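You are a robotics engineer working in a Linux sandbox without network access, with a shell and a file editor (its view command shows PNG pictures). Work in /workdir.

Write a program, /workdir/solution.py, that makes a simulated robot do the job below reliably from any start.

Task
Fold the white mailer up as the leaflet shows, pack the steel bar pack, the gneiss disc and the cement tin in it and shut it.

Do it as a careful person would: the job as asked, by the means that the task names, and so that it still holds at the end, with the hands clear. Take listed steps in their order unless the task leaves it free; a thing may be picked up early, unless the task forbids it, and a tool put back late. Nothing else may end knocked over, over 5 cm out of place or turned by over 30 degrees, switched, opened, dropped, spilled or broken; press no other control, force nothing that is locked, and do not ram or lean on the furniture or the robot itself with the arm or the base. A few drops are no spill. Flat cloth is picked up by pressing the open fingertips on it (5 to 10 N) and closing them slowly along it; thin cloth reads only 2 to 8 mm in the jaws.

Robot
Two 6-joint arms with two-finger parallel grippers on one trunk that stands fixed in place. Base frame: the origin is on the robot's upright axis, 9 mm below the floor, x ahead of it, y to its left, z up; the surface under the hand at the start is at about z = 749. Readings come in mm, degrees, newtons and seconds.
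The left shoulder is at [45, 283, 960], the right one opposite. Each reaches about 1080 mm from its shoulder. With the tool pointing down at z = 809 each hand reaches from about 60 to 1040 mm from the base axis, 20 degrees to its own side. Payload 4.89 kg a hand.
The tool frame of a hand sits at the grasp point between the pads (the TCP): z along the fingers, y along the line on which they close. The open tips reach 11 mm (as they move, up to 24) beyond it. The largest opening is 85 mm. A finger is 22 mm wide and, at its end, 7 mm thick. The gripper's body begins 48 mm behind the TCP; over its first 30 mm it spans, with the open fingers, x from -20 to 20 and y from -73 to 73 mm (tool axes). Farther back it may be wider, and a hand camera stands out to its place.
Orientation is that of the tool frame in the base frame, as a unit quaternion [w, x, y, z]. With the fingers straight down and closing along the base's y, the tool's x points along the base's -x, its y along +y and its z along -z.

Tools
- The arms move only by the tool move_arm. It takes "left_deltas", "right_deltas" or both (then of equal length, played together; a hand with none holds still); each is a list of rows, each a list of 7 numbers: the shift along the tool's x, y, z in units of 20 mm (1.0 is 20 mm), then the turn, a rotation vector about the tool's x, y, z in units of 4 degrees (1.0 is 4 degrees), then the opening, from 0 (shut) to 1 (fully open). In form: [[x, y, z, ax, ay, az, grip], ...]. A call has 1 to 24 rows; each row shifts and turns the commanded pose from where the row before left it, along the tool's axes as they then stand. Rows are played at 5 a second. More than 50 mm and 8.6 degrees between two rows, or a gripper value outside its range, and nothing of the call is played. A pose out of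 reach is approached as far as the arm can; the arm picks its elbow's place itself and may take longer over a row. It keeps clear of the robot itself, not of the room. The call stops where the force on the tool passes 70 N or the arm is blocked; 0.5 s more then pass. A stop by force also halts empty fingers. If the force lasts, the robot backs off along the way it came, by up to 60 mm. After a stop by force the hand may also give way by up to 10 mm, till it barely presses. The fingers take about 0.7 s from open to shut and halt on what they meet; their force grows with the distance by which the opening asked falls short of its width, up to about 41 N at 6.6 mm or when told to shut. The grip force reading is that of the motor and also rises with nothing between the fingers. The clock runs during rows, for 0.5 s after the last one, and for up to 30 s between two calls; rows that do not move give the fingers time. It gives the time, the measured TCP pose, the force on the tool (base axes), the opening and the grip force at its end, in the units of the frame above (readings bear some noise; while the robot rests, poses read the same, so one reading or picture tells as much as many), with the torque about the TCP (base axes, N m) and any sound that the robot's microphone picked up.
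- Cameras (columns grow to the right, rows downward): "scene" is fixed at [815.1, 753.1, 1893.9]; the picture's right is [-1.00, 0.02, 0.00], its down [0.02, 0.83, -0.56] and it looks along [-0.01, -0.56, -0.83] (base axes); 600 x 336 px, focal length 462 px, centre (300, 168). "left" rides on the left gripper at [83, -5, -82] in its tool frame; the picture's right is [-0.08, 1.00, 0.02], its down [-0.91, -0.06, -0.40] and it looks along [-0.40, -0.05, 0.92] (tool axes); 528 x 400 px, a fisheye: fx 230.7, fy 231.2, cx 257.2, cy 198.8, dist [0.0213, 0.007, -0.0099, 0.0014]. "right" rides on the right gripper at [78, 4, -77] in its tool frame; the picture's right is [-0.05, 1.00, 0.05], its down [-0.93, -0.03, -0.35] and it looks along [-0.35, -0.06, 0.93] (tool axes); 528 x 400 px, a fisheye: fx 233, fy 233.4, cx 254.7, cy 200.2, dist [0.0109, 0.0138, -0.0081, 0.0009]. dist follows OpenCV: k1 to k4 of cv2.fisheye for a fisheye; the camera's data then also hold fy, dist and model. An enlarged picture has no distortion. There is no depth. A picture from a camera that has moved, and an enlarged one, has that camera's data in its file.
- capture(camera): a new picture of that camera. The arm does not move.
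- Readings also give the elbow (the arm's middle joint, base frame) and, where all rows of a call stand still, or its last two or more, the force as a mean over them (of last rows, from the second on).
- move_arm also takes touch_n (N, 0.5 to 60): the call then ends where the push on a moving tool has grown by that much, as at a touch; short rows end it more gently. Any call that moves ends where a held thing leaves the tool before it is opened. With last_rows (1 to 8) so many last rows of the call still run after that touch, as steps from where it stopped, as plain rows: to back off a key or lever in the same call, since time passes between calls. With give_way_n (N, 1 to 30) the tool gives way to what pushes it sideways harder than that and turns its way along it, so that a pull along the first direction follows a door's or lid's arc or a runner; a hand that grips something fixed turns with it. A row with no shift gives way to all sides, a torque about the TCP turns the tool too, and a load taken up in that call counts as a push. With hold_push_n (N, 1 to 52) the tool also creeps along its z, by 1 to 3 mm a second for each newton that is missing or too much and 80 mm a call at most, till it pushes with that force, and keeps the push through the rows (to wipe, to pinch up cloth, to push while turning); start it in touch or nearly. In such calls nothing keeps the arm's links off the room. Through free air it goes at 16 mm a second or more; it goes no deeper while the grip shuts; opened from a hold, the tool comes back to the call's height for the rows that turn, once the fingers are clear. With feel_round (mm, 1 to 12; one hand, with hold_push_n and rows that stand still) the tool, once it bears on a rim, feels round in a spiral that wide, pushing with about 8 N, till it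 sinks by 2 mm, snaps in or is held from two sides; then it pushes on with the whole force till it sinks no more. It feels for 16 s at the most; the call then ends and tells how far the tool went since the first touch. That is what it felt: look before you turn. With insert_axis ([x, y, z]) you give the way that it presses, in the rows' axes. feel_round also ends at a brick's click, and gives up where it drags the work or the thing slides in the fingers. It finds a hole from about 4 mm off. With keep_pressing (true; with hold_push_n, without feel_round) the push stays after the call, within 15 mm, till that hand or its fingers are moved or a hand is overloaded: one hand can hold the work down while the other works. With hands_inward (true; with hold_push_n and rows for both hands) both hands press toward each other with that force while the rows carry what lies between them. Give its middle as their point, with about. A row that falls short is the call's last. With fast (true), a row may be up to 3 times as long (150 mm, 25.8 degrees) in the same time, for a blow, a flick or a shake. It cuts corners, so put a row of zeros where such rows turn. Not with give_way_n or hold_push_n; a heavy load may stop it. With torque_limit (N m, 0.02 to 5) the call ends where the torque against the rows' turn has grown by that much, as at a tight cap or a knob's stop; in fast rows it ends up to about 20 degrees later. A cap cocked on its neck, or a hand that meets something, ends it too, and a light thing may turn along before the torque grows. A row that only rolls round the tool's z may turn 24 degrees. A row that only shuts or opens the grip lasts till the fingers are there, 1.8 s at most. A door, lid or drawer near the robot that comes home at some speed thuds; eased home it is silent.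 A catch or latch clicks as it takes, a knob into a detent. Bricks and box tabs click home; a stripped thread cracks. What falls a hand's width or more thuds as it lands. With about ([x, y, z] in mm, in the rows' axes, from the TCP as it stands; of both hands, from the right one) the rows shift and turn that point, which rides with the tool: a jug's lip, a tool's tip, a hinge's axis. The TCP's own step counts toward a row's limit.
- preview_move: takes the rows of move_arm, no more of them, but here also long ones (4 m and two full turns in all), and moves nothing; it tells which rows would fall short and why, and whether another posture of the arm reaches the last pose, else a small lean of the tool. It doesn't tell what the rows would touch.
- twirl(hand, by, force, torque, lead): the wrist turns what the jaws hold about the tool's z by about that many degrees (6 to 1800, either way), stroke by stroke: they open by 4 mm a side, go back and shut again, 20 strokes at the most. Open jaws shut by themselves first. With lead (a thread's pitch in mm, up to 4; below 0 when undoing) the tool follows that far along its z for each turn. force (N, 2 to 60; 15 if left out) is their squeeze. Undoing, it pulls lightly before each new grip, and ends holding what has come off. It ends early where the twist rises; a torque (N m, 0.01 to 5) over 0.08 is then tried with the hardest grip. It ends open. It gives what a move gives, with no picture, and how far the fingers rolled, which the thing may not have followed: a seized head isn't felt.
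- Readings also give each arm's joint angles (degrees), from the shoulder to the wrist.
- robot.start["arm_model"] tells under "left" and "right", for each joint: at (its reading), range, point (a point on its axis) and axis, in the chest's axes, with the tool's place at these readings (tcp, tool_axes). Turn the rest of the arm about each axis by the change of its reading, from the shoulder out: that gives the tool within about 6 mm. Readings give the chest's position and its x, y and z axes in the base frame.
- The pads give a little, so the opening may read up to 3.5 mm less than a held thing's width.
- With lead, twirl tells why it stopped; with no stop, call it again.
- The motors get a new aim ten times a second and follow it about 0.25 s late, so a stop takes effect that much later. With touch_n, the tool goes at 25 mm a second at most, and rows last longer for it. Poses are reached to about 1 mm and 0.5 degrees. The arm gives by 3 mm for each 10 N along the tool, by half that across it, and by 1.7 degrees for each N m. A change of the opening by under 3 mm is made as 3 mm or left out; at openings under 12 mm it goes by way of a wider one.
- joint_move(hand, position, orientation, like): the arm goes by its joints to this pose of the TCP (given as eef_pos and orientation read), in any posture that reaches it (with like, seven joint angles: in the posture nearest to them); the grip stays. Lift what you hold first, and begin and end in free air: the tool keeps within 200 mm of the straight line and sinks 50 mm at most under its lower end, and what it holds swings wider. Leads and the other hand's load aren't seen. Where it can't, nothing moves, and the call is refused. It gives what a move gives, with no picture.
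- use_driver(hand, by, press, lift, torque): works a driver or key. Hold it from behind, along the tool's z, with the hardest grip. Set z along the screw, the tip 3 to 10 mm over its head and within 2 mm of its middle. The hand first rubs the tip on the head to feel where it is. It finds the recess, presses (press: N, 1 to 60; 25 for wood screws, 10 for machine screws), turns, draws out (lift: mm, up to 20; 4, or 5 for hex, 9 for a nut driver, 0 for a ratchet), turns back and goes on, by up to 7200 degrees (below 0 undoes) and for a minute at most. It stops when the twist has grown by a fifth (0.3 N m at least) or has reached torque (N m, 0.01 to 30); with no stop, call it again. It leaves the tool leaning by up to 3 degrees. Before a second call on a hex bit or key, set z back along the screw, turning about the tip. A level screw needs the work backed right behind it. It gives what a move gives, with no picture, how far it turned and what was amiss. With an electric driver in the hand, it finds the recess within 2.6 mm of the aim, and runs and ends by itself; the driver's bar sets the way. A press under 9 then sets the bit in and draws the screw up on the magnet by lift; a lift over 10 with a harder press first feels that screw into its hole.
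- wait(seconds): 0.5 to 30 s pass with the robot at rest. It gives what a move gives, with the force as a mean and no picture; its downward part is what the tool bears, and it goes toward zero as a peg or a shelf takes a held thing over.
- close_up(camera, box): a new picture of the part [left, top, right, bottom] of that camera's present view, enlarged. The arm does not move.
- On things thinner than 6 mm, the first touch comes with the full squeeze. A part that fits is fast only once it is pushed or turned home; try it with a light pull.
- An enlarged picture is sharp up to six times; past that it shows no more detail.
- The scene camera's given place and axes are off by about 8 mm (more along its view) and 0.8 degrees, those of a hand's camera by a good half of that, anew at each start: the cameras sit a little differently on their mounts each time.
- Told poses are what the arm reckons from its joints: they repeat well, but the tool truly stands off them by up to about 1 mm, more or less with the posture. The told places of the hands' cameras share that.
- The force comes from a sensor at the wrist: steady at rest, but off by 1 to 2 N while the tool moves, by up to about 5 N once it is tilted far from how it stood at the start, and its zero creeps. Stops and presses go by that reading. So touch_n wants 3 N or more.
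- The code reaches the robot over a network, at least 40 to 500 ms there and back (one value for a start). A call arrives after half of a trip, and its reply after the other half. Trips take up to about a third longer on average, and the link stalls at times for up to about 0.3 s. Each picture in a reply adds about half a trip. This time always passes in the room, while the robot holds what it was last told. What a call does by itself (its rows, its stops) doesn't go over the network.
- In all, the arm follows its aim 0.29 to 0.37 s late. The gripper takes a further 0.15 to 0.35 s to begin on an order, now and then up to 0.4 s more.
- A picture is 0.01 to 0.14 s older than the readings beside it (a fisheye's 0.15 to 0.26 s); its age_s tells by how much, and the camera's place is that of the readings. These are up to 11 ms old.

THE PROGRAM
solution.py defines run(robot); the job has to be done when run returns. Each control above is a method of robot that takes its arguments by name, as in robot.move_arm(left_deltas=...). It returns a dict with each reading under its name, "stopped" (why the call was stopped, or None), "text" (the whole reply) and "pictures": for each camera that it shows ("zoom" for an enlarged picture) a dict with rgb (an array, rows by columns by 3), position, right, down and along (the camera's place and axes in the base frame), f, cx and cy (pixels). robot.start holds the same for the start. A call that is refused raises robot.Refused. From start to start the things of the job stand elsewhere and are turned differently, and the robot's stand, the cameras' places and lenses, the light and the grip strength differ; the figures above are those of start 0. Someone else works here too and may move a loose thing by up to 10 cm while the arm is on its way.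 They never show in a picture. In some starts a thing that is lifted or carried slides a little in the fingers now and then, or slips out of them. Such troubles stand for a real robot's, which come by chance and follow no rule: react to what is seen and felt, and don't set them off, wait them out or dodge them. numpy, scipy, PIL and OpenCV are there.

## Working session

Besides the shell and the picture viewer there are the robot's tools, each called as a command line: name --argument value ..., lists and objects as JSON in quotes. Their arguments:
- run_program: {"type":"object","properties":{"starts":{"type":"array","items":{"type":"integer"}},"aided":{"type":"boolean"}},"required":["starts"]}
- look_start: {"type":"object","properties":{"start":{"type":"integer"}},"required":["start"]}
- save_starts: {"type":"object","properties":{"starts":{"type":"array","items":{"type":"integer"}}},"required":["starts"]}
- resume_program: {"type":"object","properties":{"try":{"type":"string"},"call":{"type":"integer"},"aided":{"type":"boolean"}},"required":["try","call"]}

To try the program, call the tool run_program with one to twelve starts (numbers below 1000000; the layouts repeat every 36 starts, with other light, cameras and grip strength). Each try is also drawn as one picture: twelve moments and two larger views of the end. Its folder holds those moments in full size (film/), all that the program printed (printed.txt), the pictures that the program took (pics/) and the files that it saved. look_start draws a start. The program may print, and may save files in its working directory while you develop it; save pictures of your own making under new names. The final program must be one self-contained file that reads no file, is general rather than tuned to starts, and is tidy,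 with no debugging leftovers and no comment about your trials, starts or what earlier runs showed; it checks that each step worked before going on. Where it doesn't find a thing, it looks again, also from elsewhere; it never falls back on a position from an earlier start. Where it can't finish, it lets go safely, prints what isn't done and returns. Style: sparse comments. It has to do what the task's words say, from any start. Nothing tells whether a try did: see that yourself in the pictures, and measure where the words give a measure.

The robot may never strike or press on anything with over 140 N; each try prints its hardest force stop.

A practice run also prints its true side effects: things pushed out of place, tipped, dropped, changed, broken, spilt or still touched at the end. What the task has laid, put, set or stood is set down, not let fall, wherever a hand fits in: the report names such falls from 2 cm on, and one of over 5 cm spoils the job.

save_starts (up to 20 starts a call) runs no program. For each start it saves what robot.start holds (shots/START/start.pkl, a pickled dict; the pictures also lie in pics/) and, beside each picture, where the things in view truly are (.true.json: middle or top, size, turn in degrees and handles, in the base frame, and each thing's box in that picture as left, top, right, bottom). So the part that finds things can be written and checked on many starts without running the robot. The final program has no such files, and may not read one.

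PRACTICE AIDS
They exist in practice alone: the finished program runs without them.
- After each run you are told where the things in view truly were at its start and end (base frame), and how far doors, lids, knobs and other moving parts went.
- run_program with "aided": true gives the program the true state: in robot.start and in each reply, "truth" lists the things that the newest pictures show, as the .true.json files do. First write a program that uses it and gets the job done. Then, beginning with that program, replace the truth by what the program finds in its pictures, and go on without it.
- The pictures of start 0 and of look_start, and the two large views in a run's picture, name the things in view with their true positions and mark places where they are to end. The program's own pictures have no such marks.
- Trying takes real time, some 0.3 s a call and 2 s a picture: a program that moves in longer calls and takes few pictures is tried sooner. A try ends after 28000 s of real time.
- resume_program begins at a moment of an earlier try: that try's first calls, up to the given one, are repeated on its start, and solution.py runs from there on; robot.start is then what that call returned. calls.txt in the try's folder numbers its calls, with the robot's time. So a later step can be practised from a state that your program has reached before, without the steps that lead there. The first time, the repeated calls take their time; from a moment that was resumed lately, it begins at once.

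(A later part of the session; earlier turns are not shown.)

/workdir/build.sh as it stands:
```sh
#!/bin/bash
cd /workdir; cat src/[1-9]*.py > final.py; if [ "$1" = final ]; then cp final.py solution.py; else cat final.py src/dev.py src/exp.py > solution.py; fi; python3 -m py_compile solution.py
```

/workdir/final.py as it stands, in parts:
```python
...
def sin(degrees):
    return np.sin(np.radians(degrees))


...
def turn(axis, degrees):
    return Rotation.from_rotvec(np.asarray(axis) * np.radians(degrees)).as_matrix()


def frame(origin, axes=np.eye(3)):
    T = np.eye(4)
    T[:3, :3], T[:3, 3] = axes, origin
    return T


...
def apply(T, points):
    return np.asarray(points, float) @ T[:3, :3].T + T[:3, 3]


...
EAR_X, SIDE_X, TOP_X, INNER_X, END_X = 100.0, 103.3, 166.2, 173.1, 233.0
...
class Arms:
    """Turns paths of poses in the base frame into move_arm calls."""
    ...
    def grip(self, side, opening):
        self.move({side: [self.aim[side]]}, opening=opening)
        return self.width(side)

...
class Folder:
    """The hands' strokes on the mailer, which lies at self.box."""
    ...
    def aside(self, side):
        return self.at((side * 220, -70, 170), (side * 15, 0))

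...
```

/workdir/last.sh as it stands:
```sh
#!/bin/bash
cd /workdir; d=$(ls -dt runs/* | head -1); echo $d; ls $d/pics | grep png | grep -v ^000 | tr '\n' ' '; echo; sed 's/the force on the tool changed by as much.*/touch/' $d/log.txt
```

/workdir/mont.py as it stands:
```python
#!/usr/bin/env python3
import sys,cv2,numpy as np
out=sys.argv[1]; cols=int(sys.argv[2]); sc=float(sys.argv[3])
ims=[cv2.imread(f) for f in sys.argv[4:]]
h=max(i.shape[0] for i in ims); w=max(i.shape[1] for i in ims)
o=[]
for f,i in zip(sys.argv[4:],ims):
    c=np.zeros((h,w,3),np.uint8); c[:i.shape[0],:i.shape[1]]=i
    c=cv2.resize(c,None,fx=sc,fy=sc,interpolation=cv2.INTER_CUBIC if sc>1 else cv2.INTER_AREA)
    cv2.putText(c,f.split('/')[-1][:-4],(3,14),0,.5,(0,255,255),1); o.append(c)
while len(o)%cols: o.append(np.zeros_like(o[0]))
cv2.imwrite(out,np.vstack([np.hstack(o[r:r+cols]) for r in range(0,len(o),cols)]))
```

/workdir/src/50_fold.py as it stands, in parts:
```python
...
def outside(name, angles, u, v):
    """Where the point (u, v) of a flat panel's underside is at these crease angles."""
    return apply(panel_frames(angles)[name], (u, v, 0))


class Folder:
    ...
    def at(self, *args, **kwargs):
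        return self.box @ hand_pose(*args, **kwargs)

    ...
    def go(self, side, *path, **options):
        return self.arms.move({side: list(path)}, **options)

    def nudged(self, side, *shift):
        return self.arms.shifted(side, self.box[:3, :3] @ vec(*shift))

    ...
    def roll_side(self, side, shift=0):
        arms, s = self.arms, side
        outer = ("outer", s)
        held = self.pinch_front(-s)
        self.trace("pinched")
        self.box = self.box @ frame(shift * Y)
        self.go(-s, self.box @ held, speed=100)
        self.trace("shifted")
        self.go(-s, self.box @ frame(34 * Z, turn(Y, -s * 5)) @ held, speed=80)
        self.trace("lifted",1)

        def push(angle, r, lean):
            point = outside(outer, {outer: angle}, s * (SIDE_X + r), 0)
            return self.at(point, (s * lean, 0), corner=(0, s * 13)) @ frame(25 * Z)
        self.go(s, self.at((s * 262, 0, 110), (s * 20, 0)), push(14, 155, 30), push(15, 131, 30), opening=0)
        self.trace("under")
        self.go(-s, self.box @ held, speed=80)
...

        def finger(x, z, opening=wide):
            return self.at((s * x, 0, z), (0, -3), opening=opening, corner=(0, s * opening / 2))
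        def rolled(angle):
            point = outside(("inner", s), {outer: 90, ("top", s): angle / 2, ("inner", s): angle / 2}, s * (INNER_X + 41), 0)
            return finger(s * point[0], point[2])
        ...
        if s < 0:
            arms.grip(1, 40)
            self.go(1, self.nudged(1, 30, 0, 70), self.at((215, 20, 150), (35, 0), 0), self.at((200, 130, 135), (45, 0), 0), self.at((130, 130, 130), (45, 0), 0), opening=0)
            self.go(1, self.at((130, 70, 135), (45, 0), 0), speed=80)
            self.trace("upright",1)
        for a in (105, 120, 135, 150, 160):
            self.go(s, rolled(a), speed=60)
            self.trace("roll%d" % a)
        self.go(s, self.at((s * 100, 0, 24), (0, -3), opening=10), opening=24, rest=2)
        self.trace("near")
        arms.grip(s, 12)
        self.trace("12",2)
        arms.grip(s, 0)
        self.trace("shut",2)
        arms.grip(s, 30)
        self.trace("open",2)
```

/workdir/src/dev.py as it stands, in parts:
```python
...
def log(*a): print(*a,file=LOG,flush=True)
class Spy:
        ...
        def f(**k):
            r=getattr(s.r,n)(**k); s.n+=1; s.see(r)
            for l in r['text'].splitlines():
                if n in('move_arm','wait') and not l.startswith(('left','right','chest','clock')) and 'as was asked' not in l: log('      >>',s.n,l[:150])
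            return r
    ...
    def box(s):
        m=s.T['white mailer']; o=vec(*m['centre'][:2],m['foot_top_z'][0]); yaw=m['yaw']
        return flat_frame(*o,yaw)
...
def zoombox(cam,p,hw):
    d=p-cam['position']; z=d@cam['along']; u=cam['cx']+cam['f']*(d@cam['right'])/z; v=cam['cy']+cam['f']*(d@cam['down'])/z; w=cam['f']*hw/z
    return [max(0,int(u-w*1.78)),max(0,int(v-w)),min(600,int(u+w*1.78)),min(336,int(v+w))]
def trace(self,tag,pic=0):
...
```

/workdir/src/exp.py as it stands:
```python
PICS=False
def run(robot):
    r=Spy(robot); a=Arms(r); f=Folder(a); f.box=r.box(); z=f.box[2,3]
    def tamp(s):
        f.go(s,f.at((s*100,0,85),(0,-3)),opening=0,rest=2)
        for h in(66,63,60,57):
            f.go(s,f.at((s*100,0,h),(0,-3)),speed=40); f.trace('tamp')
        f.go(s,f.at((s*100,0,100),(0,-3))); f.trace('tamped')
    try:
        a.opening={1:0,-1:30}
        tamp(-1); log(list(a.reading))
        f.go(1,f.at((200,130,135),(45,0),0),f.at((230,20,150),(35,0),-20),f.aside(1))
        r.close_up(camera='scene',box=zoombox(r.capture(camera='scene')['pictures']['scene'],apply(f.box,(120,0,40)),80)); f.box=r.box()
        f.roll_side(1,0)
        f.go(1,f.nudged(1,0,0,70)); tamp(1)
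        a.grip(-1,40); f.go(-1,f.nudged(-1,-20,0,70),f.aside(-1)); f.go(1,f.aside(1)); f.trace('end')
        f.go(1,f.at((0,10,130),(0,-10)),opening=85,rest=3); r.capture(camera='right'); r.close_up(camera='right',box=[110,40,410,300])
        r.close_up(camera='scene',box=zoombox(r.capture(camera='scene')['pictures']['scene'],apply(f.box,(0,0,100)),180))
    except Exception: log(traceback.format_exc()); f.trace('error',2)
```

```bash
cd /workdir && ./last.sh
```

```text
runs/022_start0
135_zoom.png 144_scene.png 145_zoom.png 180_right.png 181_zoom.png 182_scene.png 183_zoom.png 
      >> 2 heard: click, click
  2 195.6 tamp       l[-100    0   67] e1 w0 F[ 0 -1  4] r[128 132 135] e0 w0 F[0 1 0] box [0 0 0 0] bw=90 fw=87 lbe=90 lfe=90 liw=99 low=90 lwt=80 l=1 rbe=89 rlw=2
  3 196.6 tamp       l[-100    0   67] e4 w0 F[ 1 -2  9] r[128 131 135] e0 w0 F[0 1 0] box [0 0 0 0] bw=90 fw=88 lbe=90 lfe=90 liw=99 low=90 lwt=80 l=1 rbe=89 rlw=2
  4 197.6 tamp       l[-99   0  67] e7 w0 F[ 1 -4 15] r[128 131 135] e0 w0 F[0 1 0] box [0 0 0 0] bw=90 fw=88 lbe=90 lfe=90 liw=98 low=90 lwt=81 l=1 rbe=89 rlw=2
  5 198.6 tamp       l[-99   0  66] e9 w0 F[ 1 -5 21] r[128 131 135] e0 w0 F[0 1 1] box [0 0 0 0] bw=90 fw=88 lbe=90 lfe=90 liw=92 low=90 lwt=87 l=1 rbe=89 rlw=2
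  6 199.8 tamped     l[-100    0   99] e1 w0 F[0 0 0] r[128 132 135] e0 w0 F[0 1 0] box [0 0 0 0] bw=90 fw=88 lbe=90 lfe=90 liw=92 low=90 lwt=87 l=1 rlw=2 tf=1
['stopped', 'text', 'clock', 'left_eef_pos', 'left_orientation', 'left_wrist_force', 'left_wrist_torque', 'left_grip_width', 'left_grip_force', 'left_joint angles', 'left_elbow', 'right_eef_pos', 'right_orientation', 'right_wrist_force', 'right_wrist_torque', 'right_grip_width', 'right_grip_force', 'right_joint angles', 'right_elbow', "left joints allow a turn about the tool's z of", 'chest position', 'chest axes', 'truth', 'pictures']
 12 211.5 pinched    l[-50 -61  41] e0 w3 F[0 0 1] r[220 -70 170] e0 w0 F[0 1 0] box [0 1 0 0] bw=90 fw=89 lbe=90 lfe=90 liw=92 low=90 lwt=87 l=1 rfe=91 rlw=2
 13 212.5 shifted    l[-50 -61  41] e0 w3 F[0 0 1] r[220 -70 170] e0 w0 F[0 0 0] box [0 1 0 0] bw=90 fw=89 lbe=90 lfe=90 liw=92 low=90 lwt=87 l=1 rfe=91 rlw=2
 14 213.7 lifted     l[-54 -62  70] e0 w3 F[1 0 0] r[220 -70 170] e0 w0 F[-1  0 -1] box [0 0 0 5] bw=90 fw=89 lbe=90 lfe=90 liw=92 low=90 lwt=87 l=1 rfe=91
 15 215.7 under      l[-55 -62  70] e2 w3 F[-3 -1 -1] r[231   1   6] e2 w0 F[3 1 1] box [-1  0  0  5] bw=90 fw=89 lbe=90 lfe=90 liw=92 low=90 lwt=87
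 16 217.9 lowered    l[-50 -61  41] e0 w3 F[-1  0  2] r[230   0   5] e1 w0 F[0 1 1] box [0 1 0 0] bw=90 fw=90 lbe=90 lfe=90 liw=92 low=90 lwt=87 rbe=89 riw=4 row=9 rwt=5
 17 220.1 raised     l[-49 -61  41] e1 w3 F[-1  0  1] r[134   0 101] e1 w0 F[0 1 1] box [1 1 0 0] fw=90 lfe=90 liw=92 low=90 lwt=87 rbe=89 rfe=91 riw=7 rlw=2 row=74 rwt=7
 19 224.1 level      l[-49 -61  41] e1 w3 F[-1  0  1] r[84  0 72] e1 w53 F[1 0 3] box [1 1 0 0] fw=90 lfe=90 liw=92 low=90 lwt=87 rbe=90 rfe=91 riw=12 rlw=2 row=90 rwt=72
 20 225.1 roll105    l[-50 -61  41] e1 w3 F[-1  1  0] r[84  0 60] e1 w53 F[1 0 2] box [1 1 0 0] fw=90 lfe=90 liw=92 low=90 lwt=87 rbe=90 rfe=91 riw=11 rlw=2 row=90 rwt=88
 21 226.2 roll120    l[-50 -61  41] e1 w3 F[0 0 0] r[88  0 50] e1 w53 F[0 0 4] box [1 1 0 0] fw=90 lfe=90 liw=92 low=90 lwt=87 rbe=90 rfe=91 riw=14 rlw=2 row=90 rwt=99
 22 227.3 roll135    l[-50 -61  41] e0 w3 F[-1  1 -2] r[92  0 41] e2 w53 F[ 0 -1  5] box [1 1 0 0] fw=90 lfe=90 liw=92 low=90 lwt=87 rbe=90 rfe=91 riw=30 rlw=2 row=90 rwt=100
 23 228.3 roll150    l[-49 -61  41] e1 w3 F[ 0  1 -2] r[100   0  33] e1 w53 F[-2  0  4] box [1 1 0 0] fw=90 lfe=90 liw=92 low=90 lwt=87 rbe=90 rfe=91 riw=45 rlw=2 row=90 rwt=100
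 24 229.3 roll160    l[-49 -61  41] e1 w3 F[2 0 2] r[107   0  29] e1 w53 F[-3 -1  2] box [1 1 0 0] fw=90 lfe=90 liw=92 low=90 lwt=87 rbe=90 rfe=90 riw=56 rlw=2 row=90 rwt=99
 25 230.7 near       l[-47 -61  41] e3 w3 F[7 1 1] r[98 -1 26] e2 w25 F[-7 -2  3] box [3 1 0 0] fw=90 lfe=90 liw=92 low=90 lwt=87 rbe=90 rfe=90 riw=64 rlw=2 row=89 rwt=98
 26 232.3 12         l[-47 -61  41] e3 w3 F[7 2 2] r[98 -1 26] e3 w21 F[-6 -2  4] box [4 1 0 0] fw=90 lfe=90 liw=92 low=90 lwt=87 rbe=90 rfe=90 riw=73 rlw=2 row=89 rwt=91
 27 233.4 shut       l[-47 -61  41] e3 w3 F[6 1 2] r[98 -1 26] e3 w21 F[-6 -1  4] box [4 1 0 0] fw=90 lfe=90 liw=92 low=90 lwt=87 rbe=90 rfe=90 riw=74 rlw=2 row=89 rwt=90
 28 235.7 open       l[-49 -61  41] e1 w3 F[1 0 2] r[98 -1 27] e3 w30 F[-2  0  1] box [2 1 0 0] fw=90 lfe=90 liw=92 low=90 lwt=87 rbe=90 rfe=90 riw=76 rlw=2 row=89 rwt=84
 31 239.7 tamp       l[-49 -61  40] e1 w3 F[1 0 1] r[100   0  67] e1 w0 F[0 0 2] box [1 1 0 0] fw=90 lfe=90 liw=92 low=90 lwt=87 rbe=89 rfe=89 riw=51 rlw=2 row=47 rwt=69
 32 240.7 tamp       l[-49 -61  40] e1 w3 F[0 0 1] r[100   0  67] e4 w0 F[ 1  0 10] box [1 1 0 0] fw=90 lfe=90 liw=92 low=90 lwt=87 rbe=89 rfe=89 riw=51 rlw=2 row=47 rwt=69
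 33 241.8 tamp       l[-49 -61  40] e1 w3 F[0 0 0] r[100   0  66] e6 w0 F[ 2 -1 16] box [1 1 0 0] fw=90 lfe=90 liw=92 low=90 lwt=87 rbe=90 rfe=90 riw=51 rlw=2 row=47 rwt=69
 34 242.8 tamp       l[-49 -61  40] e1 w3 F[0 1 0] r[99  0 66] e9 w0 F[ 2 -3 23] box [1 1 0 0] fw=90 lfe=90 liw=92 low=90 lwt=87 rbe=90 rfe=91 riw=51 rlw=2 row=47 rwt=69
 35 244.0 tamped     l[-49 -61  41] e1 w3 F[0 0 2] r[101  -1 100] e1 w0 F[0 0 0] box [2 1 0 0] fw=90 lfe=90 liw=92 low=90 lwt=87 rbe=89 rfe=90 riw=41 rlw=2 row=47 rwt=57
 38 251.4 end        l[-220  -70  170] e1 w40 F[0 0 1] r[221 -70 170] e1 w0 F[-1  0  0] box [1 1 0 0] lbe=90 lfe=90 liw=92 low=90 lwt=87 rfe=90 riw=41 rlw=2 row=47 rwt=56
```

```bash
cd /workdir
python3 - <<'EOF'
p='src/50_fold.py'; s=open(p).read()
s=s.replace("frame(34 * Z, turn(Y, -s * 5))","frame((34 if s < 0 else 20) * Z, turn(Y, -s * 5))")
s=s.replace("s * (INNER_X + 41), 0)","s * (INNER_X + np.interp(angle, (90, 160), (41, 32))), 0)")
a=s.index("        self.go(s, self.at((s * 100, 0, 24)")
s=s[:a]+'''        self.go(s, self.at((s * 99, 0, 36), (0, -3), opening=10), opening=24, rest=2)
        self.trace("near")
        arms.grip(s, 0)
        self.trace("shut",2)
        for _ in range(4):
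            self.go(s, self.nudged(s, 0, 0, -6), speed=30)
            self.trace("down")
        self.go(s, self.nudged(s, 0, 0, 16), speed=30)
        self.trace("eased")
        arms.grip(s, 30)
        self.trace("open",2)
'''
open(p,'w').write(s)
EOF
./build.sh
```

```text
(no output)
```

resume_program --try "021_start0" --call 106 --aided true

```text
start 0: the program ran to its end; ended at 260 s after 47 calls; force stops 0; side effects: none; picture: runs/023_start0/film.png
truly, at the start (base frame, mm): white mailer middle [732.0, 113.0, 751.0], turned -128.0 degrees; steel bar pack middle [1037.0, 122.0, 758.0], turned 152.0 degrees; white mailer inside top [735.0, 111.0, 752.0], turned -128.0 degrees; gneiss disc middle [630.0, -230.0, 759.0], turned 66.0 degrees; cement tin middle [521.0, -98.0, 758.0], turned 52.0 degrees; white mailer front wall middle [659.0, 170.0, 751.0], turned to 0.0 degrees (shut 90.0, open 0.0); white mailer right front ear middle [582.0, 69.0, 751.0], turned to -0.0 degrees (shut 90.0, open 0.0); white mailer right inner wall middle [607.0, -48.0, 751.0], turned to 0.0 degrees (shut 90.0, open 0.0); white mailer right wall top middle [628.0, -21.0, 751.0], turned to 0.0 degrees (shut 90.0, open 0.0); white mailer left front ear middle [737.0, 270.0, 751.0], turned to -0.0 degrees (shut 90.0, open 0.0); white mailer right outer wall middle [649.0, 7.0, 751.0], turned to 0.0 degrees (shut 90.0, open 0.0); white mailer right back ear middle [727.0, -43.0, 751.0], turned to 0.0 degrees (shut 90.0, open 0.0); white mailer left outer wall middle [815.0, 220.0, 751.0], turned to 0.0 degrees (shut 90.0, open 0.0); white mailer right lid wing middle [808.0, -91.0, 751.0], turned to 0.0 degrees (shut 90.0, open 0.0); white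 mailer left wall top middle [836.0, 248.0, 751.0], turned to 0.0 degrees (shut 90.0, open 0.0); white mailer back wall middle [806.0, 56.0, 751.0], turned to -0.0 degrees (shut 90.0, open 0.0)
truly, at the end (base frame, mm): white mailer middle [586.0, -29.0, 751.0], turned -130.0 degrees; steel bar pack middle [1037.0, 122.0, 758.0], turned 152.0 degrees; white mailer inside top [589.0, -32.0, 752.0], turned -130.0 degrees; gneiss disc middle [641.0, -480.0, 759.0], turned 65.0 degrees; cement tin middle [559.0, -480.0, 758.0], turned 52.0 degrees; white mailer lid middle [632.0, -68.0, 874.0], turned to 1.0 degrees (shut 90.0, open 0.0); white mailer tuck flap middle [630.0, -67.0, 961.0], turned to 1.0 degrees (shut 90.0, open 0.0); white mailer left lid wing middle [707.0, 20.0, 875.0], turned to 0.0 degrees (shut 90.0, open 0.0); white mailer right lid wing middle [557.0, -156.0, 875.0], turned to 1.5 degrees (shut 90.0, open 0.0); white mailer left wall top middle [651.0, 47.0, 814.0], turned to 86.8 degrees (shut 90.0, open 0.0); white mailer back wall middle [633.0, -69.0, 782.0], turned to 90.2 degrees (shut 90.0, open 0.0); white mailer front wall middle [539.0, 10.0, 782.0], turned to 90.1 degrees (shut 90.0, open 0.0); white mailer right inner wall middle [511.0, -118.0, 821.0], turned to 44.2 degrees (shut 90.0, open 0.0); white mailer left inner wall middle [649.0, 44.0, 783.0], turned to 92.5 degrees (shut 90.0, open 0.0); white mailer left outer wall middle [653.0, 50.0, 783.0], turned to 89.6 degrees (shut 90.0, open 0.0); white mailer left front ear middle [625.0, 69.0, 781.0], turned to 89.5 degrees (shut 90.0, open 0.0)
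truly, parts that move: white mailer front wall turns from 90 (shut) to 0 (open) degrees: 0 at the start, 0 to 90.2 on the way, 90.1 at the end; white mailer right front ear turns from 90 (shut) to 0 (open) degrees: -0 at the start, -0 to 91.5 on the way, 91.5 at the end; white mailer right inner wall turns from 90 (shut) to 0 (open) degrees: 0 at the start, 0 to 75.1 on the way, 44.2 at the end; white mailer right wall top turns from 90 (shut) to 0 (open) degrees: 0 at the start, 0 to 99.5 on the way, 56.5 at the end; white mailer left front ear turns from 90 (shut) to 0 (open) degrees: -0 at the start, -0 to 89.6 on the way, 89.5 at the end; white mailer right outer wall turns from 90 (shut) to 0 (open) degrees: 0 at the start, 0 to 90.4 on the way, 49 at the end; white mailer right back ear turns from 90 (shut) to 0 (open) degrees: 0 at the start, 0 to 90.9 on the way, 89.4 at the end; white mailer left outer wall turns from 90 (shut) to 0 (open) degrees: 0 at the start, 0 to 89.7 on the way, 89.6 at the end
```

```bash
cd /workdir && ./last.sh | sed -n '1,2p;12,100p' | sed 's/lbe=90 //;s/lfe=90 //;s/liw=92 low=90 lwt=87 //'
```

```text
runs/023_start0
136_zoom.png 145_scene.png 146_zoom.png 185_right.png 186_zoom.png 187_scene.png 188_zoom.png 
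 14 213.5 lifted     l[-54 -61  56] e0 w3 F[0 0 0] r[220 -70 170] e1 w0 F[0 1 0] box [-1  1  0  5] bw=90 fw=89 l=1 rfe=91
 15 215.5 under      l[-54 -61  56] e0 w3 F[0 0 0] r[230   0   5] e1 w0 F[0 1 0] box [-1  1  0  5] bw=90 fw=89 l=1
 16 217.5 lowered    l[-49 -62  41] e1 w3 F[-1  1  1] r[230   0   5] e1 w0 F[1 1 0] box [0 1 0 0] bw=90 fw=90 rbe=89 rfe=91 riw=4 row=9 rwt=5
 17 219.9 raised     l[-49 -62  41] e1 w3 F[-1  0  1] r[134   0 101] e1 w0 F[1 0 0] box [1 1 0 0] fw=90 rbe=89 rfe=91 riw=7 rlw=2 row=74 rwt=7
 19 223.9 level      l[-50 -62  40] e1 w3 F[-2  0  0] r[84  0 72] e1 w53 F[0 0 3] box [1 1 0 0] fw=90 rbe=90 rfe=91 riw=12 rlw=2 row=90 rwt=72
 20 224.9 roll105    l[-49 -62  40] e1 w3 F[-1  1  0] r[86  0 61] e1 w53 F[ 1 -1  3] box [1 1 0 0] fw=90 rbe=90 rfe=91 riw=11 rlw=2 row=90 rwt=87
 21 225.9 roll120    l[-49 -62  40] e1 w3 F[0 0 0] r[90 -1 52] e1 w53 F[-1  0  3] box [1 1 0 0] fw=90 rbe=90 rfe=91 riw=12 rlw=2 row=90 rwt=99
 22 226.9 roll135    l[-48 -62  41] e2 w3 F[3 1 0] r[96 -1 44] e1 w53 F[-4 -1  2] box [2 1 0 0] fw=90 rbe=90 rfe=91 riw=26 rlw=2 row=90 rwt=100
 23 227.9 roll150    l[-47 -61  41] e3 w3 F[4 0 2] r[103  -1  38] e1 w53 F[-5 -1  0] box [3 1 0 0] fw=90 rbe=90 rfe=90 riw=41 rlw=2 row=90 rwt=99
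 24 229.1 roll160    l[-48 -61  41] e2 w3 F[4 2 1] r[109   0  35] e1 w53 F[-5 -1  0] box [3 1 0 1] fw=90 rbe=90 rfe=90 riw=54 rlw=2 row=90 rwt=99
 25 230.5 near       l[-47 -61  41] e3 w3 F[4 1 2] r[99 -1 36] e1 w24 F[-4 -1 -1] box [ 4  0 -1  0] fw=90 rbe=90 rfe=90 riw=57 rlw=2 row=89 rwt=98
 26 231.9 shut       l[-48 -61  41] e2 w3 F[2 1 3] r[99  0 36] e0 w18 F[-2 -2  0] box [3 1 0 1] fw=90 rbe=90 rfe=90 riw=72 rlw=2 row=89 rwt=91
 27 233.1 down       l[-48 -62  40] e2 w3 F[2 1 2] r[99  0 35] e4 w18 F[-1 -3 10] box [2 1 0 0] fw=90 rbe=90 rfe=90 riw=73 rlw=2 row=89 rwt=91
 28 234.3 down       l[-48 -62  40] e2 w3 F[2 2 1] r[99  0 35] e10 w18 F[ 6 -3 25] box [2 1 0 0] fw=90 rbe=90 rfe=90 riw=73 rlw=2 row=89 rwt=90
 29 235.5 down       l[-48 -62  40] e2 w3 F[1 2 0] r[99  0 35] e16 w18 F[ 8 -2 39] box [2 1 0 0] fw=90 rbe=90 rfe=90 riw=74 rlw=2 row=89 rwt=90
 30 236.8 down       l[-48 -62  40] e2 w3 F[1 3 0] r[99  0 35] e22 w18 F[11 -3 53] box [2 1 0 0] fw=90 rbe=90 rfe=90 riw=75 rlw=2 row=89 rwt=90
 31 238.2 eased      l[-48 -62  40] e2 w3 F[2 1 1] r[99  0 35] e6 w18 F[ 2  0 17] box [2 1 0 0] fw=90 rbe=90 rfe=90 riw=75 rlw=2 row=89 rwt=89
 32 240.6 open       l[-49 -62  41] e1 w3 F[1 1 0] r[99  0 36] e7 w30 F[-1 -1  2] box [2 1 0 0] fw=90 rbe=90 rfe=90 riw=69 rlw=2 row=88 rwt=84
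 35 244.6 tamp       l[-49 -62  41] e1 w3 F[0 0 0] r[100  -1  67] e1 w0 F[-1  0  3] box [1 0 0 0] fw=90 rbe=89 rfe=89 riw=52 rlw=2 row=49 rwt=68
 36 245.7 tamp       l[-49 -62  41] e1 w3 F[0 1 0] r[100  -1  66] e3 w0 F[ 1 -1  9] box [1 0 0 0] fw=90 rbe=89 rfe=89 riw=52 rlw=2 row=49 rwt=68
 37 246.7 tamp       l[-49 -62  41] e1 w3 F[-1  1  0] r[100   0  66] e6 w0 F[ 3 -1 15] box [1 0 0 0] fw=90 rbe=90 rfe=90 riw=52 rlw=2 row=49 rwt=68
 38 247.7 tamp       l[-49 -62  41] e1 w3 F[-1  1  0] r[100   0  66] e9 w0 F[ 5 -1 22] box [1 0 0 0] fw=90 rbe=91 rfe=91 riw=53 rlw=2 row=49 rwt=66
 39 248.9 tamped     l[-49 -62  41] e1 w3 F[0 0 1] r[100  -1  99] e1 w0 F[-1  0  0] box [1 0 0 0] fw=90 rbe=89 rfe=92 riw=44 rlw=2 row=49 rwt=56
 42 256.0 end        l[-219  -70  171] e1 w40 F[0 0 0] r[221 -71 169] e1 w0 F[-1  0  0] box [1 0 0 0] rbe=89 rfe=92 riw=44 rlw=2 row=49 rwt=56
```

```bash
cd /workdir
python3 - <<'EOF'
p='src/50_fold.py'; s=open(p).read()
a=s.index("        def finger(x, z")
s=s[:a]+'''        def finger(x, z, lean=0):
            return self.at((s * x, 0, z), (-s * lean, -3), opening=wide, corner=(0, s * wide / 2))

        def rolled(angle):
            r, lean = (np.interp(angle, (90, 155), ends) for ends in ((41, 52), (0, 10)))
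            point = outside(("inner", s), {outer: 90, ("top", s): angle / 2, ("inner", s): angle / 2}, s * (INNER_X + r), 0)
            return finger(s * point[0], point[2], lean)
        arms.grip(s, wide)
        self.go(s, finger(112, 112), finger(88, 108), finger(68, 92), rolled(90), speed=70)
        self.trace("level",1)
        if s < 0:
            arms.grip(1, 40)
            self.go(1, self.nudged(1, 30, 0, 70), self.at((215, 20, 150), (35, 0), 0), self.at((200, 130, 135), (45, 0), 0), self.at((130, 130, 130), (45, 0), 0), opening=0)
            self.go(1, self.at((130, 70, 135), (45, 0), 0), speed=80)
            self.trace("upright",1)
        self.go(s, *map(rolled, (105, 120, 135, 148)), speed=60)
        self.trace("rolled")
        self.go(s, self.at((s * 95, 0, 18), (-s * 10, -3), opening=30), opening=34, rest=2)
        self.trace("near")
        arms.grip(s, 0)
        self.trace("shut")
        self.go(s, self.at((s * 100, 0, 20), (0, -3), opening=10), speed=5)
        self.trace("righted")
        for _ in range(3):
            self.go(s, self.nudged(s, 0, 0, -6), speed=30)
            self.trace("down")
        self.go(s, self.nudged(s, 0, 0, 16), speed=30)
        self.trace("eased")
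        arms.grip(s, 30)
        self.trace("open",2)
'''
open(p,'w').write(s)
EOF
./build.sh
```

```text
(no output)
```

resume_program --try "021_start0" --call 106 --aided true

```text
start 0: the program ran to its end; ended at 258 s after 43 calls; force stops 0; side effects: none; picture: runs/024_start0/film.png
truly, at the start (base frame, mm): white mailer middle [732.0, 113.0, 751.0], turned -128.0 degrees; steel bar pack middle [1037.0, 122.0, 758.0], turned 152.0 degrees; white mailer inside top [735.0, 111.0, 752.0], turned -128.0 degrees; gneiss disc middle [630.0, -230.0, 759.0], turned 66.0 degrees; cement tin middle [521.0, -98.0, 758.0], turned 52.0 degrees; white mailer front wall middle [659.0, 170.0, 751.0], turned to 0.0 degrees (shut 90.0, open 0.0); white mailer right front ear middle [582.0, 69.0, 751.0], turned to -0.0 degrees (shut 90.0, open 0.0); white mailer right inner wall middle [607.0, -48.0, 751.0], turned to 0.0 degrees (shut 90.0, open 0.0); white mailer right wall top middle [628.0, -21.0, 751.0], turned to 0.0 degrees (shut 90.0, open 0.0); white mailer left front ear middle [737.0, 270.0, 751.0], turned to -0.0 degrees (shut 90.0, open 0.0); white mailer right outer wall middle [649.0, 7.0, 751.0], turned to 0.0 degrees (shut 90.0, open 0.0); white mailer right back ear middle [727.0, -43.0, 751.0], turned to 0.0 degrees (shut 90.0, open 0.0); white mailer left outer wall middle [815.0, 220.0, 751.0], turned to 0.0 degrees (shut 90.0, open 0.0); white mailer right lid wing middle [808.0, -91.0, 751.0], turned to 0.0 degrees (shut 90.0, open 0.0); white mailer left wall top middle [836.0, 248.0, 751.0], turned to 0.0 degrees (shut 90.0, open 0.0); white mailer back wall middle [806.0, 56.0, 751.0], turned to -0.0 degrees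 (shut 90.0, open 0.0)
truly, at the end (base frame, mm): white mailer middle [587.0, -29.0, 751.0], turned -130.0 degrees; steel bar pack middle [1037.0, 122.0, 758.0], turned 152.0 degrees; white mailer inside top [590.0, -32.0, 752.0], turned -130.0 degrees; gneiss disc middle [641.0, -480.0, 759.0], turned 65.0 degrees; cement tin middle [559.0, -480.0, 758.0], turned 52.0 degrees; white mailer lid middle [633.0, -68.0, 874.0], turned to 0.9 degrees (shut 90.0, open 0.0); white mailer tuck flap middle [631.0, -67.0, 962.0], turned to 1.0 degrees (shut 90.0, open 0.0); white mailer left lid wing middle [707.0, 21.0, 875.0], turned to 0.0 degrees (shut 90.0, open 0.0); white mailer right lid wing middle [558.0, -156.0, 875.0], turned to 1.5 degrees (shut 90.0, open 0.0); white mailer back wall middle [634.0, -69.0, 782.0], turned to 90.1 degrees (shut 90.0, open 0.0); white mailer left wall top middle [651.0, 48.0, 814.0], turned to 86.8 degrees (shut 90.0, open 0.0); white mailer front wall middle [540.0, 10.0, 782.0], turned to 89.9 degrees (shut 90.0, open 0.0); white mailer right inner wall middle [516.0, -113.0, 812.0], turned to 65.4 degrees (shut 90.0, open 0.0); white mailer left inner wall middle [649.0, 45.0, 783.0], turned to 92.5 degrees (shut 90.0, open 0.0); white mailer left outer wall middle [653.0, 50.0, 783.0], turned to 89.6 degrees (shut 90.0, open 0.0); white mailer right back ear middle [548.0, -128.0, 781.0], turned to 89.5 degrees (shut 90.0, open 0.0)
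truly, parts that move: white mailer front wall turns from 90 (shut) to 0 (open) degrees: 0 at the start, 0 to 90.6 on the way, 89.9 at the end; white mailer right front ear turns from 90 (shut) to 0 (open) degrees: -0 at the start, -0 to 93.6 on the way, 91.5 at the end; white mailer right inner wall turns from 90 (shut) to 0 (open) degrees: 0 at the start, 0 to 115.7 on the way, 65.4 at the end; white mailer right wall top turns from 90 (shut) to 0 (open) degrees: 0 at the start, 0 to 99.5 on the way, 54 at the end; white mailer left front ear turns from 90 (shut) to 0 (open) degrees: -0 at the start, -0 to 89.6 on the way, 89.5 at the end; white mailer right outer wall turns from 90 (shut) to 0 (open) degrees: 0 at the start, 0 to 90.5 on the way, 51.6 at the end; white mailer right back ear turns from 90 (shut) to 0 (open) degrees: 0 at the start, 0 to 93.7 on the way, 89.5 at the end; white mailer left outer wall turns from 90 (shut) to 0 (open) degrees: 0 at the start, 0 to 89.7 on the way, 89.6 at the end
```

```bash
cd /workdir && ./last.sh | sed -n '1,2p;16,100p' | sed 's/lbe=90 //;s/lfe=90 //;s/liw=92 low=90 lwt=87 //'
```

```text
runs/024_start0
136_zoom.png 145_scene.png 146_zoom.png 181_right.png 182_zoom.png 183_scene.png 184_zoom.png 
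 19 223.9 level      l[-50 -62  40] e1 w3 F[-2  0  0] r[84  0 72] e1 w53 F[0 0 3] box [1 1 0 0] fw=90 rbe=90 rfe=91 riw=12 rlw=2 row=90 rwt=72
 20 225.5 rolled     l[-49 -62  40] e1 w3 F[-1  0  1] r[93  0 30] e2 w54 F[-1  0  3] box [1 1 0 0] fw=90 rbe=90 rfe=91 riw=48 rlw=2 row=90 rwt=100
 21 227.8 near       l[-49 -62  40] e1 w3 F[2 0 0] r[94  0 21] e3 w37 F[-1  0  8] box [1 1 0 0] fw=90 rbe=90 rfe=91 riw=61 rlw=2 row=90 rwt=99
 22 229.2 shut       l[-50 -62  41] e1 w3 F[-3  0 -1] r[93  0 22] e5 w29 F[ 5  0 10] box [-1  1  0  0] fw=90 rbe=94 rfe=94 riw=63 rlw=2 row=90 rwt=97
 23 232.0 righted    l[-51 -62  41] e1 w3 F[-5 -1  2] r[99  0 24] e4 w9 F[ 0  0 14] box [-1  1  0  0] fw=90 rbe=90 rfe=90 riw=116 rlw=2 row=90 rwt=64
 24 233.2 down       l[-50 -62  41] e1 w3 F[-4  0  0] r[100   0  24] e10 w9 F[ 7 -2 28] box [-1  1  0  0] fw=90 rbe=90 rfe=90 riw=116 rlw=2 row=90 rwt=64
 25 234.4 down       l[-50 -62  41] e1 w3 F[-5  0  0] r[99  0 24] e16 w9 F[10 -3 42] box [-1  1  0  0] fw=90 rbe=90 rfe=90 riw=115 rlw=2 row=90 rwt=65
 26 235.6 down       l[-51 -62  41] e1 w3 F[-5  1 -1] r[99  0 23] e21 w9 F[11 -2 55] box [-1  1  0  0] fw=90 rbe=90 rfe=90 riw=114 rlw=2 row=90 rwt=65
 27 237.0 eased      l[-50 -62  41] e1 w3 F[-3  0 -1] r[100   0  23] e5 w9 F[ 0 -3 14] box [-1  1  0  0] fw=90 rbe=90 rfe=90 riw=114 rlw=2 row=90 rwt=66
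 28 239.3 open       l[-49 -62  41] e1 w3 F[1 0 0] r[100   0  24] e5 w30 F[-1  0  1] box [1 1 0 0] fw=90 rbe=90 rfe=90 riw=94 rlw=2 row=89 rwt=70
 31 243.3 tamp       l[-49 -62  41] e1 w3 F[ 0  1 -1] r[100   0  67] e1 w0 F[0 0 3] box [1 1 0 0] fw=90 rbe=89 rfe=89 riw=65 rlw=2 row=51 rwt=54
 32 244.4 tamp       l[-49 -62  41] e1 w3 F[-1  0  0] r[100   0  66] e3 w0 F[ 1 -1 10] box [1 1 0 0] fw=90 rbe=89 rfe=89 riw=65 rlw=2 row=51 rwt=54
 33 245.4 tamp       l[-49 -62  41] e1 w3 F[-1  0  0] r[100   0  66] e6 w0 F[ 3 -1 16] box [1 1 0 0] fw=90 rbe=89 rfe=90 riw=65 rlw=2 row=51 rwt=54
 34 246.4 tamp       l[-50 -62  41] e1 w3 F[-2  1 -1] r[99  0 66] e9 w0 F[ 5 -1 23] box [1 1 0 0] fw=90 rbe=91 rfe=91 riw=65 rlw=2 row=52 rwt=54
 35 247.6 tamped     l[-49 -62  41] e1 w3 F[0 0 1] r[100  -1 100] e1 w0 F[-1 -1  0] box [1 1 0 0] fw=90 rbe=90 rfe=92 riw=65 rlw=2 row=52 rwt=54
 38 254.8 end        l[-220  -70  171] e1 w40 F[0 0 0] r[220 -70 170] e0 w0 F[-1  0  0] box [1 1 0 0] rbe=90 rfe=92 riw=65 rlw=2 row=52 rwt=54
```

```bash
cd /workdir && cat > src/exp.py <<'EOF'
PICS=False
def run(robot):
    r=Spy(robot); a=Arms(r); f=Folder(a); f.box=r.box(); z=f.box[2,3]
    def tamp(s):
        f.go(s,f.at((s*100,0,85),(0,-3)),opening=0,rest=2)
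        f.go(s,f.at((s*99,0,53),(0,-3)),speed=40); f.trace('tamp')
        f.go(s,f.at((s*100,0,100),(0,-3))); f.trace('tamped')
    try:
        a.opening={1:0,-1:0}; s=1
        a.aim[1]=f.at((s * 101, 0, 20), (0, -3), opening=10)
        for lean in(2,4,6,8,10):
            f.go(s,f.at((s*105,0,57),(-s*lean,-3),opening=10,corner=(0,-s*(5+18*sin(lean))))@frame(37*Z),speed=20); f.trace('lean%d'%lean)
            if 'click' in a.heard: break
        a.grip(1,30); f.trace('open')
        f.go(1,f.nudged(1,0,0,70)); tamp(1)
        a.grip(-1,40); f.go(-1,f.nudged(-1,-20,0,70),f.aside(-1)); f.go(1,f.aside(1)); f.trace('end')
        f.go(1,f.at((0,10,130),(0,-10)),opening=85,rest=3); r.capture(camera='right'); r.close_up(camera='right',box=[110,40,410,300])
        r.close_up(camera='scene',box=zoombox(r.capture(camera='scene')['pictures']['scene'],apply(f.box,(0,0,100)),180))
    except Exception: log(traceback.format_exc()); f.trace('error',2)
EOF
./build.sh
```

```text
(no output)
```

resume_program --try "024_start0" --call 129 --aided true

```text
start 0: the program ran to its end; ended at 256 s after 18 calls; force stops 0; side effects: none; picture: runs/025_start0/film.png
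truly, at the start (base frame, mm): white mailer middle [732.0, 113.0, 751.0], turned -128.0 degrees; steel bar pack middle [1037.0, 122.0, 758.0], turned 152.0 degrees; white mailer inside top [735.0, 111.0, 752.0], turned -128.0 degrees; gneiss disc middle [630.0, -230.0, 759.0], turned 66.0 degrees; cement tin middle [521.0, -98.0, 758.0], turned 52.0 degrees; white mailer front wall middle [659.0, 170.0, 751.0], turned to 0.0 degrees (shut 90.0, open 0.0); white mailer right front ear middle [582.0, 69.0, 751.0], turned to -0.0 degrees (shut 90.0, open 0.0); white mailer right inner wall middle [607.0, -48.0, 751.0], turned to 0.0 degrees (shut 90.0, open 0.0); white mailer right wall top middle [628.0, -21.0, 751.0], turned to 0.0 degrees (shut 90.0, open 0.0); white mailer left front ear middle [737.0, 270.0, 751.0], turned to -0.0 degrees (shut 90.0, open 0.0); white mailer right outer wall middle [649.0, 7.0, 751.0], turned to 0.0 degrees (shut 90.0, open 0.0); white mailer right back ear middle [727.0, -43.0, 751.0], turned to 0.0 degrees (shut 90.0, open 0.0); white mailer left outer wall middle [815.0, 220.0, 751.0], turned to 0.0 degrees (shut 90.0, open 0.0); white mailer right lid wing middle [808.0, -91.0, 751.0], turned to 0.0 degrees (shut 90.0, open 0.0); white mailer left wall top middle [836.0, 248.0, 751.0], turned to 0.0 degrees (shut 90.0, open 0.0); white mailer back wall middle [806.0, 56.0, 751.0], turned to -0.0 degrees (shut 90.0, open 0.0)
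truly, at the end (base frame, mm): white mailer middle [587.0, -29.0, 751.0], turned -130.0 degrees; steel bar pack middle [1037.0, 122.0, 758.0], turned 152.0 degrees; white mailer inside top [590.0, -32.0, 752.0], turned -130.0 degrees; gneiss disc middle [641.0, -480.0, 759.0], turned 65.0 degrees; cement tin middle [559.0, -480.0, 758.0], turned 52.0 degrees; white mailer lid middle [633.0, -68.0, 874.0], turned to 1.1 degrees (shut 90.0, open 0.0); white mailer tuck flap middle [631.0, -66.0, 961.0], turned to 1.0 degrees (shut 90.0, open 0.0); white mailer left lid wing middle [707.0, 21.0, 875.0], turned to 0.0 degrees (shut 90.0, open 0.0); white mailer left wall top middle [651.0, 48.0, 814.0], turned to 86.8 degrees (shut 90.0, open 0.0); white mailer back wall middle [634.0, -69.0, 782.0], turned to 90.2 degrees (shut 90.0, open 0.0); white mailer right lid wing middle [558.0, -156.0, 875.0], turned to 1.5 degrees (shut 90.0, open 0.0); white mailer right wall top middle [522.0, -106.0, 814.0], turned to 93.0 degrees (shut 90.0, open 0.0); white mailer front wall middle [540.0, 10.0, 782.0], turned to 89.8 degrees (shut 90.0, open 0.0); white mailer left inner wall middle [649.0, 45.0, 783.0], turned to 92.5 degrees (shut 90.0, open 0.0); white mailer right inner wall middle [525.0, -103.0, 782.0], turned to 86.4 degrees (shut 90.0, open 0.0); white mailer left outer wall middle [653.0, 50.0, 783.0], turned to 89.6 degrees (shut 90.0, open 0.0)
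truly, parts that move: white mailer front wall turns from 90 (shut) to 0 (open) degrees: 0 at the start, 0 to 89.8 on the way, 89.8 at the end; white mailer right front ear turns from 90 (shut) to 0 (open) degrees: -0 at the start, -0 to 93.6 on the way, 89.5 at the end; white mailer right inner wall turns from 90 (shut) to 0 (open) degrees: 0 at the start, 0 to 115.7 on the way, 86.4 at the end; white mailer right wall top turns from 90 (shut) to 0 (open) degrees: 0 at the start, 0 to 99.5 on the way, 93 at the end; white mailer left front ear turns from 90 (shut) to 0 (open) degrees: -0 at the start, -0 to 89.6 on the way, 89.5 at the end; white mailer right outer wall turns from 90 (shut) to 0 (open) degrees: 0 at the start, 0 to 90.5 on the way, 89.6 at the end; white mailer right back ear turns from 90 (shut) to 0 (open) degrees: 0 at the start, 0 to 93.7 on the way, 89.5 at the end; white mailer left outer wall turns from 90 (shut) to 0 (open) degrees: 0 at the start, 0 to 89.7 on the way, 89.6 at the end
```

```bash
cd /workdir && ./last.sh | sed 's/lbe=90 //;s/lfe=90 //;s/liw=92 low=90 lwt=87 //'
```

```text
runs/025_start0
180_right.png 181_zoom.png 182_scene.png 183_zoom.png 
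  1 233.0 lean2      l[-49 -63  40] e1 w3 F[-4  1 -2] r[100   0  24] e4 w9 F[ 2 -1 10] box [1 1 1 0] fw=90 rbe=90 rfe=90 riw=115 rlw=2 row=90 rwt=65
  2 234.0 lean4      l[-49 -62  40] e1 w3 F[-6  2 -2] r[100   1  24] e4 w10 F[ 7 -6 16] box [0 1 1 0] fw=90 rbe=90 rfe=90 riw=114 rlw=2 row=90 rwt=66
  3 235.0 lean6      l[-49 -62  40] e1 w3 F[-3  2 -2] r[100   1  23] e4 w11 F[ 5 -3 11] box [0 1 1 0] fw=90 rbe=90 rfe=90 riw=110 rlw=2 row=90 rwt=70
  4 236.1 lean8      l[-49 -62  41] e1 w3 F[-3  1  0] r[101   1  23] e4 w12 F[ 4 -2  7] box [0 1 1 0] fw=90 rbe=90 rfe=90 riw=105 rlw=2 row=90 rwt=76
      >> 5 heard: click, click
  5 237.1 lean10     l[-49 -62  41] e1 w3 F[-4  2 -3] r[101   1  23] e4 w14 F[ 5 -4  9] box [0 1 1 0] fw=90 rbe=90 rfe=90 riw=100 rlw=2 row=90 rwt=80
  6 238.7 open       l[-49 -62  41] e1 w3 F[0 0 1] r[103   1  20] e1 w30 F[ 0 -1  0] box [1 0 0 0] fw=90 rbe=90 rfe=90 riw=98 rlw=2 row=90 rwt=81
  9 243.4 tamp       l[-49 -62  40] e1 w3 F[-2  1  0] r[97 -1 66] e13 w0 F[ 4 -4 31] box [1 0 0 0] fw=90 rbe=90 rfe=90 riw=86 rlw=2 row=90 rwt=94
 10 244.6 tamped     l[-49 -62  41] e1 w3 F[0 0 0] r[ 99  -1 100] e1 w0 F[ 0 -1  0] box [1 0 0 0] fw=90 rbe=90 rfe=90 riw=86 rlw=2 row=90 rwt=93
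 13 252.6 end        l[-220  -68  170] e2 w40 F[0 0 1] r[219 -70 170] e1 w0 F[-1  0  0] box [1 0 0 0] rbe=90 rfe=90 riw=86 rlw=2 row=90 rwt=93
```

```bash
cd /workdir
d=runs/025_start0/pics; ./mont.py pics/m.png 3 1 $d/180_right.png $d/181_zoom.png $d/183_zoom.png
```

```text
(no output)
```

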